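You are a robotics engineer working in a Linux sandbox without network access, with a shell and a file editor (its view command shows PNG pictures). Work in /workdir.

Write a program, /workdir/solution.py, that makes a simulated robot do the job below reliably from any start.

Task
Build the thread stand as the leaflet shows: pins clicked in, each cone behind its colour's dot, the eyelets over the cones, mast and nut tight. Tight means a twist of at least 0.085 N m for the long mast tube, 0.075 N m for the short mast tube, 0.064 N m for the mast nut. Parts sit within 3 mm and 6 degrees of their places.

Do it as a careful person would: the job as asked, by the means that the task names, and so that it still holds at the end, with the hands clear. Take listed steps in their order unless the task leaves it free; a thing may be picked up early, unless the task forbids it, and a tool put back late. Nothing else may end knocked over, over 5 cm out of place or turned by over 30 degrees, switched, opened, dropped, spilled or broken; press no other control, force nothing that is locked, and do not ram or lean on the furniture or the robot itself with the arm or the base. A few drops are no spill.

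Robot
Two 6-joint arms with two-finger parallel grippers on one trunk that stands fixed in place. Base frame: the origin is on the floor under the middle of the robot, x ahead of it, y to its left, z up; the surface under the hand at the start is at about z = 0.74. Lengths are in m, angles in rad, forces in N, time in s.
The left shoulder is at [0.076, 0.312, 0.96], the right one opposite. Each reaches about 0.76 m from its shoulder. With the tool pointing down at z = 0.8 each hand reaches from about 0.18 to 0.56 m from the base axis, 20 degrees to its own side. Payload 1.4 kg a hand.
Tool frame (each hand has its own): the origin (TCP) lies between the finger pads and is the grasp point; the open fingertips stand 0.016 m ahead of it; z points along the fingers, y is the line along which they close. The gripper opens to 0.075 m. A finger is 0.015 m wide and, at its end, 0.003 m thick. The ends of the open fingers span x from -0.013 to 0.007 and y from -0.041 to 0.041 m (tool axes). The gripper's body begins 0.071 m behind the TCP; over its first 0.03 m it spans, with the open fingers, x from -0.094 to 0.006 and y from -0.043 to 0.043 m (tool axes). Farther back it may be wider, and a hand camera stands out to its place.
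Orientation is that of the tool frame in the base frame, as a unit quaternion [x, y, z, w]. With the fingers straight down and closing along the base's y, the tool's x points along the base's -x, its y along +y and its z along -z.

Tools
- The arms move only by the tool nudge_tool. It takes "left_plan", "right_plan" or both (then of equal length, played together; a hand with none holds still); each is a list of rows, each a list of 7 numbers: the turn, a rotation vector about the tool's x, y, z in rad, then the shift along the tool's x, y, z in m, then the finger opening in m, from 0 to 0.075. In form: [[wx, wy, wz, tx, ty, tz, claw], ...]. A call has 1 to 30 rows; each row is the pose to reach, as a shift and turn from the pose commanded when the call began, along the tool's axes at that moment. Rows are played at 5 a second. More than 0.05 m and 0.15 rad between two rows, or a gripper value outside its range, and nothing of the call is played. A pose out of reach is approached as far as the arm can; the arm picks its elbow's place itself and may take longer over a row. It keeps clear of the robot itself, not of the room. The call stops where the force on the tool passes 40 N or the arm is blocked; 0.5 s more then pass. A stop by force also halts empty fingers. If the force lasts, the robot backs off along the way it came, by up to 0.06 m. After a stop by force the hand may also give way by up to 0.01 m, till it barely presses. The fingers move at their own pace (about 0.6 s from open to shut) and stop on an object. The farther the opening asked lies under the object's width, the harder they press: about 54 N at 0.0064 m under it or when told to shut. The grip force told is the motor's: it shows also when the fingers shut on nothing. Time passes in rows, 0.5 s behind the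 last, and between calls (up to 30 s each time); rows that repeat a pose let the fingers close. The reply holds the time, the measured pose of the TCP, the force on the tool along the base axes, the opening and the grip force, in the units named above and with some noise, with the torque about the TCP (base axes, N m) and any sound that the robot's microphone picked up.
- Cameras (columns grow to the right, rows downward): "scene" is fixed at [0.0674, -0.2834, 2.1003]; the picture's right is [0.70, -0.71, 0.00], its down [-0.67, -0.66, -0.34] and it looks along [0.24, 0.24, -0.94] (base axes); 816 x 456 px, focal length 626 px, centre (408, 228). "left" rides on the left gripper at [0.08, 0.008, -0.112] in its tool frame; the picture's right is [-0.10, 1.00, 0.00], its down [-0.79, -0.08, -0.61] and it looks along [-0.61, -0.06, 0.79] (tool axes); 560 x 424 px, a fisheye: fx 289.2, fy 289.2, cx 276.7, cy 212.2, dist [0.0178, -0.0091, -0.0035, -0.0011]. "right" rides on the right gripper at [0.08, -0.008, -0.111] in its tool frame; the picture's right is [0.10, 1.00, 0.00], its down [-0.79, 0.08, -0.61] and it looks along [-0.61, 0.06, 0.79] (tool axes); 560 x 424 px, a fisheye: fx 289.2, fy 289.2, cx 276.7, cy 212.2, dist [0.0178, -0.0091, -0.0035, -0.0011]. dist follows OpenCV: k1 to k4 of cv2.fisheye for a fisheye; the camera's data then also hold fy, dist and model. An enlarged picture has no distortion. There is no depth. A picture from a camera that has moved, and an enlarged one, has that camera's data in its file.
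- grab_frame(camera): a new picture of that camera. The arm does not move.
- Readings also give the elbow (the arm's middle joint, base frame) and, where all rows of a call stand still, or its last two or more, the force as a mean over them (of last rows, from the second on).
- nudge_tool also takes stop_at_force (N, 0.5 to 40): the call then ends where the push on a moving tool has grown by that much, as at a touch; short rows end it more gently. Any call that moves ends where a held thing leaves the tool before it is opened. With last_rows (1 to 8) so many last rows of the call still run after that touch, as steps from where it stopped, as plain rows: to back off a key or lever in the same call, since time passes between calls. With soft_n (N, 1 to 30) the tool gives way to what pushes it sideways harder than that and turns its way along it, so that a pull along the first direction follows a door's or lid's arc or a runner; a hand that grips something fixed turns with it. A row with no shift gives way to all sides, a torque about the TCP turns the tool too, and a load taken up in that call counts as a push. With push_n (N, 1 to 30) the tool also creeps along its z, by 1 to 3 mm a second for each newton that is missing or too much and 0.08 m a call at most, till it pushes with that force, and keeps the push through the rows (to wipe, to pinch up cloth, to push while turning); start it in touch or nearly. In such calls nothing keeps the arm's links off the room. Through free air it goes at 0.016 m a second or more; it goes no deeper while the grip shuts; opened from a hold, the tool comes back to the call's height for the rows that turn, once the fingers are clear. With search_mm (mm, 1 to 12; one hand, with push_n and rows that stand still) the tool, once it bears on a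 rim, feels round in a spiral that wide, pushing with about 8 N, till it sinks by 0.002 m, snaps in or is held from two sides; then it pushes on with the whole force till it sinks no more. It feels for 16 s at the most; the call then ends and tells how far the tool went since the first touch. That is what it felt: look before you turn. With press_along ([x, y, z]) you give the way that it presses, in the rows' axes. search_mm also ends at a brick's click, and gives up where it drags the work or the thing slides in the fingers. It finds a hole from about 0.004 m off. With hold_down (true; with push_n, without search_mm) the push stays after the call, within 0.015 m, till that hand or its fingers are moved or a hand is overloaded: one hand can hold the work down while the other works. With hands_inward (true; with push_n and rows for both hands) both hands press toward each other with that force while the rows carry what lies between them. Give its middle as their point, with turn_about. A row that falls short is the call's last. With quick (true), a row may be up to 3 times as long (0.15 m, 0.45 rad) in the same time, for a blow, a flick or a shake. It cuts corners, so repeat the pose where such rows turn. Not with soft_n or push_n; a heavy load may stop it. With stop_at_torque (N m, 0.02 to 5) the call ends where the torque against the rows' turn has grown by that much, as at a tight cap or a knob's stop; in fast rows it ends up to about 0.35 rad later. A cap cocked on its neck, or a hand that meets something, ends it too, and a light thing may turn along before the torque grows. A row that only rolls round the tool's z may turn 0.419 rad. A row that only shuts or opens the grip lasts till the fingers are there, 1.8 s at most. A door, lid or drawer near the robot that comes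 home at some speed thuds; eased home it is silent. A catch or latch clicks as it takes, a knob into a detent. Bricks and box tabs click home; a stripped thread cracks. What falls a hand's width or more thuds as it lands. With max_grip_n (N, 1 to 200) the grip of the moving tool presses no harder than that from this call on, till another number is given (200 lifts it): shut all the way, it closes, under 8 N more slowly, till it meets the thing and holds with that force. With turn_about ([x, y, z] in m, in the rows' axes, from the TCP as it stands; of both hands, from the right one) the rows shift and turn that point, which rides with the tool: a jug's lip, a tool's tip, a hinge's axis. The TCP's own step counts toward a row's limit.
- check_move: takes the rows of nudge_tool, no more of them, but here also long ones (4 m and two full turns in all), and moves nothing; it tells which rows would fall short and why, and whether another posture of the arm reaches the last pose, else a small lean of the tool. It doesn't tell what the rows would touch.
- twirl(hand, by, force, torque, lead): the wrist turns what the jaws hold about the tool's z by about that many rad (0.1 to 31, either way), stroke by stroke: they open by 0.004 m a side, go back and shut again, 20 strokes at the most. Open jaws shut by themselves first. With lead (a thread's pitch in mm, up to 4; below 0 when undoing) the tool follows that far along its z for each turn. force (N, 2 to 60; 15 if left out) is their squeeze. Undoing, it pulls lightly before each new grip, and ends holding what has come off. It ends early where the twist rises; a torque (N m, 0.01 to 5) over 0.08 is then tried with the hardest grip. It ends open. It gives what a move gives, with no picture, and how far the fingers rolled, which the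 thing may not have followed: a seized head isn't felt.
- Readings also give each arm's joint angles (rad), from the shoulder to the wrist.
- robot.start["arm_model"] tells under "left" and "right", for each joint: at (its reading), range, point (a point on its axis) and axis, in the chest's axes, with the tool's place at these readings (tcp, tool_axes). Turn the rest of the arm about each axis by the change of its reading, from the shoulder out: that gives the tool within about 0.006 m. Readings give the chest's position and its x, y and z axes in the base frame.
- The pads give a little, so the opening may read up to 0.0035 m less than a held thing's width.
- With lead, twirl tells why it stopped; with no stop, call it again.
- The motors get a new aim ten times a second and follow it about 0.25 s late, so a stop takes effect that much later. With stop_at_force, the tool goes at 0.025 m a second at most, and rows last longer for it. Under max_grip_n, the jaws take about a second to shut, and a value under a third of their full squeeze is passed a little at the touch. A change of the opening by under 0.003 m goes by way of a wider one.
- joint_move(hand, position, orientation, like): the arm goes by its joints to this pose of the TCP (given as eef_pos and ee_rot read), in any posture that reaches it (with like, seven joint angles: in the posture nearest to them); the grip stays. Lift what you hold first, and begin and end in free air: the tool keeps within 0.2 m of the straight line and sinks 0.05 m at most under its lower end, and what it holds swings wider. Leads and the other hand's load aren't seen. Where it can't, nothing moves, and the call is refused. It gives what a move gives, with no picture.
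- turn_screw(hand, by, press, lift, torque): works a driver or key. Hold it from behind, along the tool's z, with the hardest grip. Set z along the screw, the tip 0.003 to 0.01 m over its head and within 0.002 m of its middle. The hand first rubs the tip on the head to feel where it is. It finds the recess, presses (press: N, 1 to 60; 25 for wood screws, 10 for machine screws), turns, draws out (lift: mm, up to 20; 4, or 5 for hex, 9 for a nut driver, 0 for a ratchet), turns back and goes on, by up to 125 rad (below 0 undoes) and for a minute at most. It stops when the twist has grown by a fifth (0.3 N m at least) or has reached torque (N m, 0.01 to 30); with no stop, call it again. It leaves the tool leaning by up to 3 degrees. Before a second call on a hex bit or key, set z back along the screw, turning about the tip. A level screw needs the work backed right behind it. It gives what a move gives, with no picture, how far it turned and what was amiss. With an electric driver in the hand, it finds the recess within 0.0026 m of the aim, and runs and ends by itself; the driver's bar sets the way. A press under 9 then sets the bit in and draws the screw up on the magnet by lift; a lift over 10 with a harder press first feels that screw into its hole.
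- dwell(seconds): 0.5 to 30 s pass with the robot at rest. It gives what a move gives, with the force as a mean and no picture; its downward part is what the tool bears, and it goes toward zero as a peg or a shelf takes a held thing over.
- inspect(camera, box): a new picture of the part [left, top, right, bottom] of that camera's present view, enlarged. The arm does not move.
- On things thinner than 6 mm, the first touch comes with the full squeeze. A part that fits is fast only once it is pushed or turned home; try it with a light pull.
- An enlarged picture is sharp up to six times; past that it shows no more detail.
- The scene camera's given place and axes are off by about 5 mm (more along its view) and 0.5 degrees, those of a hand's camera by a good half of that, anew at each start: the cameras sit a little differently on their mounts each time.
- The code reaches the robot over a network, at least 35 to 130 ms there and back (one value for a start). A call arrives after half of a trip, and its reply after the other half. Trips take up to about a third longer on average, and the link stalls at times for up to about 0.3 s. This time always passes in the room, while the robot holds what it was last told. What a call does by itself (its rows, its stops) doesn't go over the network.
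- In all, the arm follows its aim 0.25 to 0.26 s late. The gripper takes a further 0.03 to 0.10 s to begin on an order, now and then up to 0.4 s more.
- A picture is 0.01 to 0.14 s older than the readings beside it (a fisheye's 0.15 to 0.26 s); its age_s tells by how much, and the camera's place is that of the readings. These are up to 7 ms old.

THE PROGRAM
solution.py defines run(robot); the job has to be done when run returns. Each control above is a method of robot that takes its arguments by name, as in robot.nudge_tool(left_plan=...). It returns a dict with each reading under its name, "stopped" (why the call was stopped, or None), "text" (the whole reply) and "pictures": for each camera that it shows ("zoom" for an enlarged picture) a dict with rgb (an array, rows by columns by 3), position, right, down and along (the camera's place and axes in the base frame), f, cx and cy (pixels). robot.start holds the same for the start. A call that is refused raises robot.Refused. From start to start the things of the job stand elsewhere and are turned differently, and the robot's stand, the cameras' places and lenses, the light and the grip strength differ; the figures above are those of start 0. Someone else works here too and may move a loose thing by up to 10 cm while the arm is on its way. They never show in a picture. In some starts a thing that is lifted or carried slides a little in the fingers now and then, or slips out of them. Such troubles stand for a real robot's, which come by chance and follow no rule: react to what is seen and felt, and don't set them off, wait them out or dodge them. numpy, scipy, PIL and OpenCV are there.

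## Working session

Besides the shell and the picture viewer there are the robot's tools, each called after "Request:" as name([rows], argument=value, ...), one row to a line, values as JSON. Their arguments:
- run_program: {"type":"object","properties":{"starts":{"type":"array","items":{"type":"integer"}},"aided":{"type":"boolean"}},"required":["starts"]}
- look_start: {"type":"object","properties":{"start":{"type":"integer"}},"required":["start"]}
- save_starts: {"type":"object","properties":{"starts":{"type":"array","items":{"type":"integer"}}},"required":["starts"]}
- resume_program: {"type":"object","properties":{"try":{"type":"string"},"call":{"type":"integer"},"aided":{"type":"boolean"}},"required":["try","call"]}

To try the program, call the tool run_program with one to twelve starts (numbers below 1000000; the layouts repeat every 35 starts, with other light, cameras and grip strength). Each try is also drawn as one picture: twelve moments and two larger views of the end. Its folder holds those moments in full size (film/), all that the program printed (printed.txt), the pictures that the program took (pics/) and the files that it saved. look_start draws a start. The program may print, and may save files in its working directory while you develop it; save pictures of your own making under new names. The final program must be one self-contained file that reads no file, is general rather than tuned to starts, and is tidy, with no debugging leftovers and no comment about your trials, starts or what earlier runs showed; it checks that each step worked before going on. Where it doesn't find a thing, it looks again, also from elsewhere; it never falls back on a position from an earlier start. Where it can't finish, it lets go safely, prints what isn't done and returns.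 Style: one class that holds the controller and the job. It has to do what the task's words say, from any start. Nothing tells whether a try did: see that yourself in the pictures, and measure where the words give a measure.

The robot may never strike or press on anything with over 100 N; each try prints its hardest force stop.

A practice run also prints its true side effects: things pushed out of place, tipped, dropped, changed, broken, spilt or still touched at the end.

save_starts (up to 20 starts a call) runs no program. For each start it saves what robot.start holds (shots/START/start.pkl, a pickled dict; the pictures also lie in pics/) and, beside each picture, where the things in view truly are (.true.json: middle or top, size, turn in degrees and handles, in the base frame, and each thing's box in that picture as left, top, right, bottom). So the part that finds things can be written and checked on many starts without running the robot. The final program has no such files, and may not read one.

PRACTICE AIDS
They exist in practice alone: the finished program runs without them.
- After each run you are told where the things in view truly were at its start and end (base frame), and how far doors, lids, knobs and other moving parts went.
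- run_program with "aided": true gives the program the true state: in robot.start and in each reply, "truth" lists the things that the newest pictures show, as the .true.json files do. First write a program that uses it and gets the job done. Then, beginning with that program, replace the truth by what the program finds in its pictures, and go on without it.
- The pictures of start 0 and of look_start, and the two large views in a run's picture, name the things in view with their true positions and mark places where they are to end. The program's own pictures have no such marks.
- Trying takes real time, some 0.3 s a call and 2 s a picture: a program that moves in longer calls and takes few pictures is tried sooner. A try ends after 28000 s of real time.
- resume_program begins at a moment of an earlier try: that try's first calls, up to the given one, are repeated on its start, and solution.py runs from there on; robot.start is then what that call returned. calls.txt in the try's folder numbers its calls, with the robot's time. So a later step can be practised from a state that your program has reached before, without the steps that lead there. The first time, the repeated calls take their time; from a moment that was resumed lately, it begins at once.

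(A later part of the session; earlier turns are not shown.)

```bash
cd /workdir; ls; wc -l src/*.py; cat build.sh; cat dev.py
```

```text
__pycache__
an.py
build.sh
cam.py
core.py
dev.py
dry.py
ed.py
exp.py
fake.py
g1.py
k1.py
kin.py
marks.py
mont.py
old_m_class.py
pics
runs
shots
solution.py
src
start0
tab.py
tile.py
v1.py
v2.py
   218 src/a_geom.py
   111 src/b_marks.py
   303 src/c_shapes.py
   270 src/d_finding.py
    72 src/e_kit.py
   584 src/m_class.py
   120 src/n_plan.py
   417 src/o_job.py
  2095 total
#!/bin/bash
cd /workdir; cat src/[a-z]_*.py > core.py
import pickle,time,sys,traceback,copy
import numpy as np
from core import *
import core
np.set_printoptions(precision=4,suppress=True,linewidth=200)
KIND={'cone holder':'holder','overlock cone':'cone','thread guide arm':'arm','spool pin':'pin','long mast tube':'long tube','short mast tube':'short tube','mast nut':'nut'}
def mm(v): return np.round(np.asarray(v)*1000,1)
def slim(v):
    d={k:x for k,x in v.__dict__.items() if k not in('maps','rgb','free','past_hand')}; d['whole']=hasattr(v,'free')
    return d
def logged(cls):
    class Dev(cls):
        def __init__(s,robot,resume=None):
            s.log=[]; s.shots=[]; s.calls=0; s.truth=[]
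            if resume:
                s.__dict__.update(pickle.load(open('/workdir/runs/'+resume+'.pkl','rb'))); s.robot=robot
                if 'left_eef_pos' in robot.start: s.reply=robot.start
                for k,a in s.arms.items():
                    if max(np.divide(apart(a.aim,s.read(k)),(0.008,0.08)))>1: print('resync',k,apart(a.aim,s.read(k))); a.aim=s.read(k)
            else:
                super().__init__(robot); s.start0={k:v for k,v in robot.start.items()}
                lt=[t for t in robot.start.get('truth',[]) if t['name']=='long mast tube']
                s.O=np.array([lt[0]['centre'][0]-0.045,lt[0]['centre'][1]+0.18,0.769]) if lt else None
        def call(s,name,**a):
            r=super().call(name,**a); s.calls+=1; s.log.append((name,a,{k:v for k,v in r.items() if k!='pictures'}))
            if r.get('truth'): s.truth=r['truth']
            if r.get('stopped') and 'torque grew' not in r['stopped']: print('   !! call',s.calls,'t',r.get('t'),r['stopped'][:200])
            for l in r['text'].split('\n'):
                if 'out of reach' in l: print('   !! call',s.calls,l[:220])
            if r.get('heard'): print('   heard',r['heard'],'call',s.calls)
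            return r
        def take(s,side,box=None):
            v=super().take(side,box); v.n=s.calls; v.truth=s.truth
            v.state=copy.deepcopy(dict(parts=s.parts,plate=s.plate,held={k:[i for i,p in enumerate(s.parts) if p is a.held] for k,a in s.arms.items()})); v.reply={k:x for k,x in s.reply.items() if k not in('pictures','text','truth')}
            s.shots.append(slim(v)); return v
        def tr(s,part,frame):
            c=[t for t in s.truth if KIND.get(t['name'])==part.kind]
            if not c or s.O is None: return ''
            m=carry(frame,SHAPES[part.kind].middle); t=min(c,key=lambda t:np.linalg.norm(np.array(t['centre'])-s.O-m))
            return 'TRUE %s tilt %d yaw %d'%(mm(np.array(t['centre'])-s.O-m),t['tilt'],t['yaw'])
        PEEK=False
        def peek(s,side,part):
            if s.PEEK:
                F=s.frame_of(part); s.sight(side,part,F,[F[:3,3]-0.012*UP]); print('   peek',s.calls,mm(carry(F,SHAPES[part.kind].middle)),s.tr(part,F))
        def cheat_stock(s):
            views=[]
            for side in SIDES: s.park(OTHER[side]); views+=s.calibrate(side)
            s.find_trunk(); views=s.survey(table_cells(0.04),views,times=2,learn=True); edge=find_leaflet(views)
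            if edge is not None: s.leaflet=carry(edge,LEAFLET/1000)
            import fake
            s.T=s.start0['truth']; roots={k:a.root for k,a in s.arms.items()}; lf=s.leaflet
            s.T=max([s.start0['truth']]+[v['truth'] for v in s.shots],key=len); fake.stock(s,0,0); s.leaflet=lf
            for k,a in s.arms.items(): a.root=roots[k]
        def stocked(s):
            print('STOCK t',s.reply['t'],'cpu',round(time.process_time()),'leaflet',mm(s.leaflet[:2,:2]).tolist())
            for p in s.parts[1:]: print('   ',p.kind,p.colour or '',mm(p.frame[:3,3]),p.frame[:3,2].round(2),s.tr(p,p.frame))
            s.checkpoint('e0')
        def checkpoint(s,name):
            for a in s.arms.values(): a.masks.clear()
            pickle.dump({k:v for k,v in s.__dict__.items() if k not in('robot','log','shots')},open(name+'.pkl','wb')); print('CHECKPOINT',name,'call',s.calls,'t',s.reply['t'],'cpu',round(time.process_time()))
        def dump(s):
            pickle.dump(dict(base=s.base,start=s.start0,log=s.log,views=s.shots,parts=s.parts,arms={k:{a:b for a,b in v.__dict__.items() if a not in('lens','masks')} for k,v in s.arms.items()}),open('log.pkl','wb'))
    return Dev
def session(robot,fn,resume=None):
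    b=logged(ThreadStandBuilder)(robot,resume)
    f=open('out.txt','w',buffering=1); sys.stdout=f
    try: fn(b)
    except Exception: traceback.print_exc(file=f)
    finally: b.dump(); f.close(); sys.stdout=sys.__stdout__
```

```bash
cd /workdir; cat src/a_geom.py src/b_marks.py src/c_shapes.py
```

```text
"""Builds the thread stand with two soft arms and their hand cameras.

Everything is worked out in the frame of the stand's base plate: the origin is the middle of
the row of holes, on the plate's top; x points away from the dots and z up.
"""
import functools
import itertools
from types import SimpleNamespace as Record

import cv2
import numpy as np
from scipy.optimize import least_squares
from scipy.ndimage import gaussian_filter1d
from scipy.spatial import ConvexHull
from scipy.spatial.distance import cdist
from scipy.spatial.transform import Rotation

SIDES = ('left', 'right')
OTHER = {'left': 'right', 'right': 'left'}
SIGN = {'left': 1, 'right': -1}
UP = np.array([0.0, 0.0, 1.0])
DEG = np.pi / 180
OPEN = 0.075
WRIST_MOTOR = np.array([-0.062, 0.0, -0.008])


# ---------------------------------------------------------------- poses

def unit(v):
    v = np.asarray(v, float)
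    return v / (np.linalg.norm(v, axis=-1, keepdims=True) + 1e-12)


def spin(vector):
    return Rotation.from_rotvec(vector).as_matrix()


def spin_of(matrix):
    return Rotation.from_matrix(matrix).as_rotvec()


def about(axis, angle):
    """Rotation matrices about coordinate axis 0, 1 or 2, for any array of angles."""
    angle = np.asarray(angle, float)
    i, j = (axis + 1) % 3, (axis + 2) % 3
    out = np.zeros(angle.shape + (3, 3))
    out[..., axis, axis] = 1
    out[..., i, i] = out[..., j, j] = np.cos(angle)
    out[..., j, i] = np.sin(angle)
    out[..., i, j] = -out[..., j, i]
    return out


def pose(place=(0, 0, 0), turn=np.eye(3)):
    place, turn = np.asarray(place, float), np.asarray(turn, float)
    out = np.zeros(np.broadcast_shapes(place.shape[:-1], turn.shape[:-2]) + (4, 4))
    out[..., :3, :3], out[..., :3, 3], out[..., 3, 3] = turn, place, 1
    return out


def inverse(frame):
    turn = np.swapaxes(frame[..., :3, :3], -1, -2)
    return pose(-(turn @ frame[..., :3, 3:])[..., 0], turn)


def carry(frame, points):
    """Points given in a frame (or in a stack of frames), in that frame's parent."""
    points = np.asarray(points, float)
    if points.ndim == 1:
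        return frame[..., :3, :3] @ points + frame[..., :3, 3]
    return points @ np.swapaxes(frame[..., :3, :3], -1, -2) + frame[..., None, :3, 3]


def shifted(frame, by):
    return pose(frame[..., :3, 3] + by, frame[..., :3, :3])


def swung(frame, centre, angle):
    """A frame turned about the vertical through a point."""
    turn = about(2, angle)
    return pose(centre - turn @ centre, turn) @ frame


def pointed(frame, place, axis):
    """A frame moved to a place with its z along an axis, turned as little as that needs."""
    hinge = np.cross(frame[:3, 2], axis)
    return pose(place, spin(unit(hinge) * np.arctan2(np.linalg.norm(hinge), frame[:3, 2] @ axis)) @ frame[:3, :3])


def leaning(heading, lean):
    """Tool orientation: fingers down, then leaned toward a heading; they close level."""
    return about(2, heading) @ about(1, np.pi - np.asarray(lean))


def apart(a, b):
    """Distance and angle between two poses."""
    return (np.linalg.norm(a[..., :3, 3] - b[..., :3, 3], axis=-1),
            np.linalg.norm(spin_of(np.swapaxes(a[..., :3, :3], -1, -2) @ b[..., :3, :3]), axis=-1))


def between(a, b, shares):
    shares = np.asarray(shares, float)[:, None]
    turn = spin_of(b[:3, :3] @ a[:3, :3].T)
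    return pose(a[:3, 3] + shares * (b[:3, 3] - a[:3, 3]), spin(shares * turn) @ a[:3, :3])


# ---------------------------------------------------------------- the arm's links

def links_of(start, side):
    """Link lengths and joint limits, from the arm model put into its zero posture."""
    model, joints = start['arm_model'][side], [0, 1, 3, 4, 5, 6]
    at, limits, points, axes = (np.array(model[k], float)[joints] for k in ('at', 'range', 'point', 'axis'))
    zero = np.array([0, 0, 0, 0, np.pi / 2, 0])
    frame, where, ways = pose(start['chest position'], np.array(start['chest axes']).T), [], []
    for point, axis, angle in zip(points, unit(axes), zero - at):
        where.append(carry(frame, point))
        ways.append(frame[:3, :3] @ axis)
        turn = spin(axis * angle)
        frame = frame @ pose(point - turn @ point, turn)
    signs = np.sign([way[k] for way, k in zip(ways, (2, 1, 1, 1, 0, 2))])
    wrist = np.array([where[5][0], where[5][1], where[4][2]])
    flat = np.array([1, 0, 1])
    return Record(foot=np.array([*where[0][:2], where[1][2]]), shoulder=where[1][0] - where[0][0],
                  upper=(where[2] - where[1]) * flat, fore=(where[3] - where[2]) * flat,
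                  neck=(wrist - where[3]) * flat, hand=carry(frame, model['tcp']) - wrist,
                  limits=np.sort((limits - zero[:, None]) * signs[:, None], axis=1))


def forward(links, q, joints=False):
    """Tool poses for joint angles; with joints, also shoulder, elbow, both wrist points and the motor that juts out there."""
    q = np.asarray(q, float)
    plane, pitch = about(2, q[..., 0]), np.cumsum(q[..., 1:4], axis=-1)
    chain = [links.foot + plane[..., 0] * links.shoulder]
    for k, link in enumerate((links.upper, links.fore, links.neck)):
        turn = plane @ about(1, pitch[..., k])
        chain.append(chain[-1] + turn @ link)
    motor, turn = chain[-1] + turn @ WRIST_MOTOR, turn @ about(0, q[..., 4]) @ about(2, q[..., 5])
    tool = pose(chain[-1] + turn @ links.hand, turn)
    return (tool, np.stack([*chain, motor], axis=-2)) if joints else tool


def backward(links, tool):
    """Joint angles for tool poses, and the room left to the nearest limit (negative: out of reach)."""
    wrist = tool[..., :3, 3] - tool[..., :3, :3] @ links.hand - links.foot
    heading = np.arctan2(wrist[..., 1], wrist[..., 0])
    local = about(2, -heading) @ tool[..., :3, :3]
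    pitch = np.arctan2(local[..., 0, 2], local[..., 2, 2]) % (2 * np.pi)
    wag = np.arcsin(np.clip(-local[..., 1, 2], -1, 1))
    roll = np.arctan2(local[..., 1, 0], local[..., 1, 1])
    neck = about(1, pitch) @ links.neck
    out = np.hypot(wrist[..., 0], wrist[..., 1]) - links.shoulder - neck[..., 0]
    rise = wrist[..., 2] - neck[..., 2]
    a, b, span = np.linalg.norm(links.upper), np.linalg.norm(links.fore), np.hypot(out, rise)
    bend = np.arccos(np.clip((span ** 2 - a * a - b * b) / (2 * a * b), -1, 1))
    lift = np.arctan2(out, rise) - np.arctan2(b * np.sin(bend), a + b * np.cos(bend))
    upper, fore = (np.arctan2(link[0], link[2]) for link in (links.upper, links.fore))
    shoulder, elbow = lift - upper, bend - fore + upper
    q = np.stack([heading, shoulder, elbow, pitch - shoulder - elbow, wag, roll], axis=-1)
    room = np.minimum(q - links.limits[:, 0], links.limits[:, 1] - q).min(axis=-1)
    room = np.minimum(room, np.where(span < a + b, bend - 0.25, -0.25 + 5 * (a + b - span)))
    return q, np.minimum(room, 3 * (np.hypot(wrist[..., 0], wrist[..., 1]) - 0.1))


# ---------------------------------------------------------------- cameras

def to_pixels(view, local):
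    """Pixels of points given in the camera's own axes."""
    if view.bend is None:
        return local[..., :2] / np.maximum(local[..., 2:], 1e-4) * view.f + view.centre
    off = np.hypot(local[..., 0], local[..., 1]) + 1e-12
    angle = np.minimum(np.arctan2(off, local[..., 2]), 1.45)
    return local[..., :2] * (angle * np.polyval(view.bend, angle ** 2) / off * view.f)[..., None] + view.centre


def project(view, points):
    return to_pixels(view, (np.asarray(points) - view.pose[:3, 3]) @ view.pose[:3, :3])


def local_rays(view, pixels):
    flat = (np.asarray(pixels, float) - view.centre) / view.f
    if view.bend is None:
        return unit(np.concatenate([flat, np.ones_like(flat[..., :1])], axis=-1))
    off = angle = np.linalg.norm(flat, axis=-1, keepdims=True) + 1e-12
    for _ in range(6):
        angle = off / np.polyval(view.bend, angle ** 2)
    return np.concatenate([flat * np.sin(angle) / off, np.cos(angle)], axis=-1)


def rays(view, pixels):
    return local_rays(view, pixels) @ view.pose[:3, :3].T


def on_level(view, pixels, height):
    way = rays(view, pixels)
    return view.pose[:3, 3] + way * (height - view.pose[2, 3]) / np.minimum(way[..., 2:], -1e-3)


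def in_picture(view, pixels, margin=3):
    size = np.array(view.rgb.shape[1::-1])
    inside = ((pixels > margin) & (pixels < size - 1 - margin)).all(axis=-1)
    return inside if view.bend is None else inside & (np.linalg.norm(pixels - view.centre, axis=-1) < view.f - margin)


def sample(image, pixels):
    """An image's values at a two-dimensional array of pixels."""
    pixels = np.asarray(pixels, np.float32)
    if pixels.size == 0:
        return np.zeros(pixels.shape[:2] + image.shape[2:], np.float32)
    return np.float32(cv2.remap(image, pixels[..., 0], pixels[..., 1], cv2.INTER_LINEAR, borderMode=cv2.BORDER_REPLICATE))


def view_of(picture):
    axes = np.array([picture['right'], picture['down'], picture['along']], float).T
    bend = np.r_[np.asarray(picture['dist'])[::-1], 1] if picture.get('model') == 'fisheye' else None
    return Record(rgb=np.array(picture['rgb'], np.uint8), f=float(picture['f']), bend=bend, maps={}, reach=0.5,
                  centre=np.array([picture['cx'], picture['cy']], float) - 0.5,
                  told=pose(picture['position'], Rotation.from_matrix(axes).as_matrix()))
def mm(v): return np.round(np.asarray(v) * 1000, 1)  #DBG


# ---------------------------------------------------------------- the base plate's marks

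COLOURS = ('yellow', 'green', 'red', 'blue')
HOLES = np.array([[0.0, 0.065 * k, 0.0] for k in (1.5, 0.5, -0.5, -1.5)])
MARKS = np.vstack([HOLES + [-0.036, 0, 0.0003], HOLES - 0.0003 * UP])
MARK_KINDS = COLOURS + ('hole',) * 4
MARK_RADII = (0.006,) * 4 + (0.004,) * 4


def colour_name(share):
    """Names a spot by its red, green and blue as shares of the white around it."""
    red, green, blue = share
    if max(share) - min(share) < 0.1:
        return 'hole'
    if red > max(0.7, blue + 0.2) and green > blue + 0.15:
        return 'yellow'
    if red > max(green + 0.1, blue):
        return 'red'
    if blue > max(green, red + 0.1):
        return 'blue'
    return 'green' if green > red else 'hole'


def spots(rgb, size):
    """Spots up to size pixels wide on plain white: middle, colour name, area and roundness."""
    rgb = np.float32(rgb)
    pale = cv2.GaussianBlur(rgb.min(axis=2), (0, 0), 0.6)
    ground = cv2.morphologyEx(pale, cv2.MORPH_CLOSE, np.ones((size, size), np.uint8))
    count, labels, boxes, _ = cv2.connectedComponentsWithStats(((pale < 0.72 * ground) & (ground > 70)).astype(np.uint8))
    found = []
    for label, (x, y, w, h, area) in enumerate(boxes[1:count], 1):
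        rim = 4 + min(w, h) // 9
        if area < max(4, 0.4 * w * h) or min(x, y, pale.shape[1] - x - w, pale.shape[0] - y - h) < rim:
            continue
        window = np.s_[y - rim:y + h + rim, x - rim:x + w + rim]
        inside, patch = labels[window] == label, rgb[window]
        away = cv2.distanceTransform((~inside).astype(np.uint8), cv2.DIST_L2, 3)
        ring = patch[(away > rim / 2 - 0.1) & (away < rim - 0.5)]
        white = np.median(ring, axis=0)
        if white.min() < max(70, 0.7 * white.max()) or np.percentile(ring.min(axis=1), 10) < 0.8 * white.min():
            continue
        dark = np.maximum(1 - (patch / white).min(axis=2), 1e-3)
        core = inside & (dark >= np.percentile(dark[inside], 50))
        weight = np.clip((dark / np.median(dark[core]) - 0.2) / 0.6, 0, 1) * (away < rim / 2)
        grid = np.mgrid[window][::-1].reshape(2, -1)
        widths = np.linalg.eigvalsh(np.cov(grid, aweights=weight.ravel()))
        found.append(Record(at=grid @ weight.ravel() / weight.sum(), area=weight.sum(),
                            kind=colour_name(np.median(patch[core] / white, axis=0)),
                            round=np.sqrt(max(widths[0], 0) / widths[1])))
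    return found


def plate_in(view, height):
    """The plate's pose in a view's frame, from the pattern of its marks alone; None if not there."""
    found = spots(view.rgb, 41)
    if len(found) < 6:
        return None
    places = on_level(view, np.array([s.at for s in found]), height)[:, :2] @ [1, 1j]
    marks, alike = MARKS[:, :2] @ [1, 1j], np.array([[s.kind == kind for s in found] for kind in MARK_KINDS])
    best, answer = 4.5, None
    for a, b in itertools.combinations(range(4), 2):
        for i, j in itertools.product(np.flatnonzero(alike[a]), np.flatnonzero(alike[b])):
            scale = (places[j] - places[i]) / (marks[b] - marks[a])
            origin = places[i] - scale * marks[a]
            miss = (np.abs((origin + scale * marks)[:, None] - places) + ~alike).min(axis=1)
            score = np.clip(1.2 - miss / 0.012, 0, 1).sum()
            if 0.8 < abs(scale) < 1.25 and score > best:
                best, answer = score, pose([origin.real, origin.imag, height], about(2, np.angle(scale)))
    return answer


def match_marks(view):
    """Pairs marks with spots where the camera's pose may be off by several degrees."""
    found = spots(view.rgb, 41)
    if len(found) < 5:
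        return [], None
    pixels = np.array([s.at for s in found])
    seen, due = rays(view, pixels), unit(MARKS - view.pose[:3, 3])
    alike = np.array([[s.kind == kind for s in found] for kind in MARK_KINDS])
    best, answer = 3.5, ([], None)
    for (a, i), (b, j) in itertools.combinations(np.argwhere(alike & (due @ seen.T > np.cos(0.15))), 2):
        if a == b or i == j:
            continue
        turn = Rotation.align_vectors(due[[a, b]], seen[[i, j]])[0]
        miss = np.linalg.norm(due[:, None] - turn.apply(seen), axis=2) + ~alike
        score = np.clip(1 - miss.min(axis=1) / 0.04, 0, 1).sum()
        if score > best and turn.magnitude() < 0.16:
            hits = np.flatnonzero(miss.min(axis=1) < 0.03)
            best, answer = score, (list(hits), pixels[miss[hits].argmin(axis=1)])
    return answer


def measure_marks(view, wanted):
    """The pixels of those wanted marks that show whole near where they are due."""
    step, half = 0.0004, 60
    grid = np.pad((np.mgrid[:2 * half + 1, :2 * half + 1][::-1].transpose(1, 2, 0) - half) * step, ((0, 0), (0, 0), (0, 1)))
    hits, pixels = [], []
    for k in wanted:
        sight = MARKS[k] - view.pose[:3, 3]
        size = 2 * MARK_RADII[k] * view.f * -sight[2] / (sight @ sight)
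        if size < 2.5 or not in_picture(view, project(view, MARKS[k] + grid[45:76:30, 45:76:30])).all():
            continue
        for spot in spots(sample(view.rgb, project(view, MARKS[k] + grid)), 51):
            off = np.r_[(spot.at - half) * step, 0]
            share = spot.area * step ** 2 / (np.pi * MARK_RADII[k] ** 2)
            if spot.kind == MARK_KINDS[k] and 0.75 < share < 1.4 and spot.round > 0.8 and np.linalg.norm(off) < 0.015:
                hits.append(k)
                pixels.append(project(view, MARKS[k] + off))
    return hits, np.array(pixels)


# ---------------------------------------------------------------- shapes (given in mm, kept in m)

< truncated lines 334-378 >
...    pieces=[piece[1] / 1000 for piece in pieces],
                  middle=(corners.min(axis=0) + corners.max(axis=0)) / 2, span=np.ptp(corners, axis=0), height=corners[:, 2].max(), **more)


def round_hull(*profile):
    """What a round part's silhouette is made from: its two widest rings, and how much it tapers."""
    (low, wide), (high, narrow) = profile
    rings = [(1.017 * r * np.cos(a), 1.017 * r * np.sin(a), z) for z, r in profile for a in np.arange(12) * np.pi / 6]
    return {'hull': np.array(rings) / 1000, 'taper': np.arctan2(wide - narrow, high - low)}


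EYELETS = HOLES + [-0.045, 0, 0.007]
SHAPES = {
    'stud': shape_of(turned([(0, 5), (13, 5), (14, 4)]), shade=0),
    'rest': shape_of(turned([(0, 11), (16, 11)]), shade=0),
    'long tube': shape_of(turned([(0, 8.4), (115, 8.4)]), turned([(115, 3.8), (125.7, 3.8), (127, 2.8)]),
                          shade=0, shaft=(0.115, 0.0084), taper=0.0),
    'short tube': shape_of(turned([(0, 7), (80, 7)]), turned([(80, 2.8), (102.7, 2.8), (104, 2)]),
                           shade=0, shaft=(0.08, 0.007), taper=0.0),
    'pin': shape_of(turned([(0, 2.8), (1.2, 4), (11, 4)]), turned([(11, 7.5), (14, 7.5)]), turned([(14, 4), (95.2, 4), (97, 2.2)]),
                    shade=0, shaft=(0.095, 0.004), taper=0.043),
    'holder': shape_of(turned([(0, 19), (2, 19)]), *(blade([(2, 18.8), (33.7, 15)], k * np.pi / 4) for k in range(4)),
                       shade=1, finned=True, bores=(0.0045, 0.0045), **round_hull((0, 19), (34, 14.4))),
    'cone': shape_of(turned([(0, 22), (6, 22)]), turned([(6, 25), (9, 26), (87, 18.5), (90, 16.5)]),
                     turned([(90, 12), (100, 11)]), shade=0, bores=(0.0195, 0.009), **round_hull((7, 26), (88, 18))),
    'nut': shape_of(turned([(0, 8.9), (3, 8.9)]), turned([(3, 11.8), (14, 11.8)]), shade=1, bores=(0.003, 0.003), **round_hull((1.5, 11.8), (14, 11.8))),
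    'arm': shape_of(turned([(0, 9), (14, 9)]), block((-6, 6), (-108, -6), (3, 11)), block((-6, 6), (6, 108), (3, 11)),
                    *(turned([(5.5, 6), (8.5, 6)], at) for at in EYELETS[:, :2] * 1000), shade=0),
}
STUD = np.array([0.045, 0.0, 0.0])


def solids_at(solids, frame):
    normals = solids[..., :3] @ frame[:3, :3].T
    return np.concatenate([normals, solids[..., 3:] - normals @ frame[:3, 3:]], axis=-1)


def outside(solids, points):
    """How far points lie outside the nearest of some solids (negative: inside)."""
    heights = solids[..., :3] @ points.reshape(-1, 3).T + solids[..., 3:]
    return heights.max(axis=1).min(axis=0).reshape(points.shape[:-1])


BOARD, TABLE = -0.018, -0.029
BENCH = shape_of(block((-190, 110), (-320, 320), (-29, -18)), block((-48, 58), (-136, 136), (-18, 0)))
GROUND = np.vstack([BENCH.solids, [faces_of(block((-900, 900), (-900, 900), (-200, -29))[0])]])
WALL = faces_of(block((-900, 900), (630, 900), (-200, 900))[0])
ANY_LEAFLET = np.array([(x + z / 2, y, z) for x in (150, 500) for y in (-330, 320) for z in (-29, 260)])
LEAFLET = np.array([(x, y, z) for x, z in ((-5, 0), (152, 260), (200, 260), (200, 0)) for y in (-220, 220)], float)
UNSEEN = faces_of(block((-240, 200), (-600, 600), (-200, 113))[0])
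TRUNK = shape_of(block((-300, 165), (-450, 450), (800, 862)), *(turned([(862, 42), (1000, 42)], (60, y)) for y in (-300, 300)), shade=1)
TRUNK.lengths[TRUNK.points[:, 0] < 0.1649] = 0


def ground_at(places):
    """The height of the plate, the board or the table under some places."""
    x, y = np.asarray(places)[..., 0], np.abs(np.asarray(places)[..., 1])
    return np.where((np.abs(x - 0.005) < 0.053) & (y < 0.136), 0, np.where((np.abs(x + 0.04) < 0.15) & (y < 0.32), BOARD, TABLE))


def table_cells(step, middle=(0, 0), radius=1.0):
    """A grid of places on the ground, over the part of the table that the hands work on."""
    places = np.mgrid[-0.23:0.171:step, -0.44:0.481:step].reshape(2, -1).T
    places = places[np.linalg.norm(places - middle[:2], axis=1) < radius]
    return np.c_[places, ground_at(places)]


def wedge(*sections):
    """The corners of a piece of a finger, from sections given as (z, back edge, thickness)."""
    return np.array([(x, y, z) for z, back, thick in sections for x in (7, back) for y in (0, thick)], float)


FINGER = [wedge((16, -7, 3.5), (-15, -30, 10)), wedge((-15, -30, 10), (-35, -64, 28)), wedge((-35, -64, 28), (-45, -92, 30), (-56, -92, 30))]
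BODY = [block(*spans)[0] for spans in (((-94, 7), (-48, 48), (-55, -90)), ((-74, -14), (-30, 30), (-90, -200)),
                                       ((-14, 70), (-12, 12), (-112, -135)), ((66, 100), (-22, 22), (-104, -140)))]
FINGERTIPS = shape_of(*[((wedge((17, -6.4, 2.3), (-14, -29.5, 8.2)).clip(None, [6, 99, 99]) + [-1, 38.5, 0]) * [1, sign, 1],) * 2
                        for sign in (1, -1)], shade=1)
FINGERTIPS.lengths[FINGERTIPS.points[:, 2] < -0.0135] = 0


HAND_BALLS = np.array([(0, 0, -5, 45), (-20, 22, -55, 40), (-20, -22, -55, 40), (-65, 22, -60, 40), (-65, -22, -60, 40),
                       (-44, 0, -120, 35), (-44, 0, -160, 35), (20, 0, -123, 20), (50, 0, -123, 20), (83, 0, -122, 25)]) / 1000


@functools.lru_cache(maxsize=None)
def gripper_at(gap_mm):
    pieces = [(piece + [0, gap_mm / 2, 0]) * [1, sign, 1] for piece in FINGER for sign in (1, -1)] + BODY
    return Record(solids=np.array([faces_of(piece) for piece in pieces]), corners=np.vstack(pieces) / 1000)


def gripper(gap):
    """The fingers and the gripper's body in the tool's frame, as solids and as their corners."""
    return gripper_at(int(round(gap * 1000)))


def blocked(solids, eye, points, swell, through=1.0):
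    """Which solids stand between the eye and each point (through above 1: also behind it)."""
    start = solids[..., :3] @ eye + solids[..., 3] - swell
    rate = np.einsum('skd,nd->nsk', solids[..., :3], points - eye)
    cross = -start / np.where(np.abs(rate) < 1e-9, 1e-9, rate)
    enter = np.where(rate <= -1e-9, cross, 0).max(axis=2)
    return enter < np.minimum(np.where(rate > -1e-9, cross, through).min(axis=2), through)


def unhidden(lens, camera, solids):
    """A mask of the pixels that see past some solids."""
    height, width = lens.rgb.shape[:2]
    pixels = np.mgrid[1.5:height:4, 1.5:width:4][::-1].transpose(1, 2, 0)
    hidden = blocked(solids, camera[:3, 3], carry(camera, local_rays(lens, pixels.reshape(-1, 2))), 0.003).any(axis=1)
    mask = in_picture(lens, pixels, 5) & ~hidden.reshape(pixels.shape[:2])
    return cv2.resize(np.float32(mask), (width, height), interpolation=cv2.INTER_NEAREST)


# ---------------------------------------------------------------- fitting outlines to pictures

def outline(shape, frame, view, screens):
    """A shape's outline where the view shows it: points, pixels, and the outward direction there."""
    eye = carry(inverse(frame), view.pose[:3, 3])
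    sight = eye - shape.points
    keep = np.flatnonzero(((sight * shape.faces[0]).sum(axis=1) > 0) != ((sight * shape.faces[1]).sum(axis=1) > 0))
    own = blocked(shape.solids, eye, shape.points[keep], 0.0003, 3.0)
    own[np.arange(len(keep)), shape.piece[keep]] = False
    keep = keep[~own.any(axis=1)]
    points = carry(frame, shape.points[keep])
    pixels = project(view, points)
    along = project(view, points + 0.001 * shape.along[keep] @ frame[:3, :3].T) - pixels
    outward = project(view, points + 0.001 * (shape.faces[0] + shape.faces[1])[keep] @ frame[:3, :3].T) - pixels
    normals = unit(along[:, ::-1] * [1, -1])
    normals *= np.sign((normals * outward).sum(axis=1, keepdims=True))
    scale = view.f / np.linalg.norm(sight[keep], axis=1)
    weights = np.minimum(np.linalg.norm(along, axis=1) * shape.lengths[keep] * 1000 / np.maximum(3, 0.002 * scale), 1)
    shown = in_picture(view, pixels, 6) & ((points - view.pose[:3, 3]) @ view.pose[:3, 2] > 0.02)
    if hasattr(view, 'free'):
        shown &= sample(view.free, pixels[None])[0] > 0.99
    if len(screens) and shown.any():
        shown[shown] = ~blocked(screens, view.pose[:3, 3], points[shown], 0.0012, 0.985).any(axis=1)
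    return Record(points=points[shown], pixels=pixels[shown], normals=normals[shown], weights=weights[shown], scale=scale[shown])


def edge_strength(view, pixels, normals, reach, shade):
    """How much of an edge lies at each half pixel along the normals, from 0 to 1.
    With shade 1 only edges that grow brighter or greener outward count, as round something grey on the board."""
    offsets = np.arange(-2 * reach - 2, 2 * reach + 3) / 2
    line = pixels[:, None] + normals[:, None] * offsets[:, None]
    side = normals[:, None, ::-1] * [1, -1]
    strip = np.log(sum(sample(view.rgb, line + k * side) for k in (-1, 0, 1)) / 3 + 25)
    slope = gaussian_filter1d(strip, 1.6 if view.bend is not None else 2.4, axis=1, order=1, mode='nearest')[:, 2:-2] * 2
    size = np.sqrt((slope ** 2).mean(axis=2) + 3 * slope.var(axis=2))
    if shade:
        greener = 4 * np.maximum(slope @ [-0.5, 1, -0.5], 0)
        size = np.hypot(size, greener) * (slope.mean(axis=2) + greener > 0)
    ridge = np.maximum(size - gaussian_filter1d(size, 3, axis=1, mode='nearest'), 0)
    return ridge / (0.008 + cv2.dilate(ridge, np.ones((1, 9), np.uint8))) * np.tanh(size / (0.12 if shade else 0.05)) ** 0.5


def best_shift(strength, slopes, weights, search):
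    """The parameters (in units of their spreads) that lay most outline points on edges.
    slopes tells by how many pixels each of them moves each point along its normal."""
    rows, half = np.arange(len(strength)), strength.shape[1] // 2
    offsets = (np.arange(strength.shape[1]) - half) / 2
    count, starts = slopes.shape[1], np.zeros((1, slopes.shape[1]))
    if search:
        spread = np.linalg.norm(slopes, axis=1).mean()
        wide = cv2.dilate(strength, np.ones((1, 2 * int(1 + spread / 4) + 1), np.uint8))
        tries = np.random.default_rng(0).normal(size=(3000, count)) * np.linspace(0.2, 1.3, 3000)[:, None]
        cells = np.clip(np.rint(2 * tries @ slopes.T).astype(int) + half, 0, 2 * half)
        order = np.argsort(0.5 * (tries ** 2).sum(axis=1) - wide[rows, cells] @ weights)
        for shift in tries[order[:60]]:
            if len(starts) < 7 and np.abs((starts - shift) @ slopes.T).mean(axis=1).min() > 1 + spread / 6:
                starts = np.vstack([starts, shift])
    best = None
    for shift in starts:
        for width in (3, 2, 1.5, 1, 1, 0.8, 0.8) if search else (1.5, 1, 1, 0.8, 0.8, 0.8):
            due = slopes @ shift
            pull = strength * np.exp(-0.5 * ((offsets - due[:, None]) / width) ** 2)
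            mass = pull.sum(axis=1) + 1e-9
            trust = weights * mass / (mass + 0.7)
            grip = slopes.T @ (slopes * trust[:, None]) / width ** 2 + np.eye(count)
            target = due + 1.4 * (pull @ offsets / mass - due)
            shift = np.linalg.solve(grip, slopes.T @ (trust * target) / width ** 2)
        hits = (strength * (np.abs(offsets - (slopes @ shift)[:, None]) < 0.8)).max(axis=1)
        score = hits @ weights - 0.5 * shift @ shift
        if best is None or score > best.score:
            best = Record(shift=shift, score=score, share=hits @ weights / weights.sum(), grip=grip)
    return best


def fit_outline(shape, frame, sights, moves):
    moves = np.array(moves, float)
    best = Record(frame=frame, share=0.0, seen=0.0, score=0.0)
    for search in (True, False):
        middle, parts = carry(frame, shape.middle), []
        for view, screens in sights:
            line = outline(shape, frame, view, screens)
            if line.weights.sum() > 3:
                moved = line.points + 0.01 * (moves[:, None, :3] + np.cross(moves[:, None, 3:], line.points - middle))
                line.slopes = (100 * (project(view, moved) - line.pixels) * line.normals).sum(axis=2).T
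                parts.append((view, line))
        if not parts:
            return best
        slopes = np.vstack([np.c_[line.slopes, np.outer(line.scale * (0.0005 if shape.shade else 0.0002), np.eye(len(parts))[k])]
                            for k, (_, line) in enumerate(parts)])
        reach = int(np.clip(2.5 * np.linalg.norm(slopes, axis=1).max(), 6, 70)) if search else 6
        strength = np.vstack([edge_strength(view, line.pixels, line.normals, reach, shape.shade) for view, line in parts])
        weights = np.concatenate([line.weights for _, line in parts])
        best = best_shift(strength, slopes, weights, search)
        step = best.shift[:len(moves)] @ moves
        frame = pose(middle + step[:3], spin(step[3:])) @ pose(-middle) @ frame
        best.frame, best.seen = frame, weights.sum()
    return best


def fit_shape(shape, frame, sights, moves):
    """Fits a shape's pose to views. sights holds (view, solids that may hide it); moves holds the ways
    the pose may be off, each a shift and a turn about the shape's middle of a likely size.
    Gives the pose, the share of the outline that lies on edges, and how much outline was seen."""
    if not hasattr(shape, 'finned'):
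        return fit_outline(shape, frame, sights, moves)
    fit = max((fit_outline(shape, frame @ pose(turn=about(2, angle)), sights, [*moves, [0, 0, 0, *0.06 * frame[:3, 2]]])
               for angle in np.arange(5) * 9 * DEG), key=lambda one: one.score)
    fit.frame = pointed(frame, fit.frame[:3, 3], fit.frame[:3, 2])
    return fit


def fit_either(shape, frame, sights, usual, wide):
    """Fits a shape's pose within the usual moves, unless it fits clearly better within wider ones."""
    fits = [fit_shape(shape, frame, sights, moves) for moves in (usual, wide)]
    return fits[int(fits[1].share > fits[0].share + 0.1)]


def redirected(view, seen, due):
    """A view turned a little, so that what it shows at one point comes to lie at another."""
    eye = view.pose[:3, 3]
    return Record(**{**vars(view), 'pose': pose(eye, spin(np.cross(unit(seen - eye), unit(due - eye))) @ view.pose[:3, :3])})


def fit_views(shape, frame, sights, moves):
    """Fits a shape's pose to views that need not quite agree: they are first turned to meet at its middle."""
    fits, middle = [fit_shape(shape, frame, [sight], moves) for sight in sights], carry(frame, shape.middle)
    if len(fits) < 2:
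        return fits[0] if fits else Record(frame=frame, share=0.0, seen=0.0)
    seen = np.array([carry(fit.frame, shape.middle) for fit in fits])
    ways = unit(seen - [view.pose[:3, 3] for view, _ in sights])
    grips = np.array([(np.eye(3) - np.outer(way, way)) * fit.share ** 3 for way, fit in zip(ways, fits)])
    step = np.linalg.solve(grips.sum(axis=0) + 0.005 * np.eye(3), np.einsum('nij,nj->i', grips, seen - middle))
    sights = [(redirected(view, point, middle + step), screens) for (view, screens), point in zip(sights, seen)]
    return fit_shape(shape, shifted(frame, step), sights, np.array(moves) * [0.3, 0.3, 0.3, 1, 1, 1])


def slides(*sizes):
    return [[*np.eye(3)[k] * size, 0, 0, 0] for k, size in enumerate(sizes) if size]


def tilts(*sizes):
    return [[0, 0, 0, *np.eye(3)[k] * size] for k, size in enumerate(sizes) if size]
```

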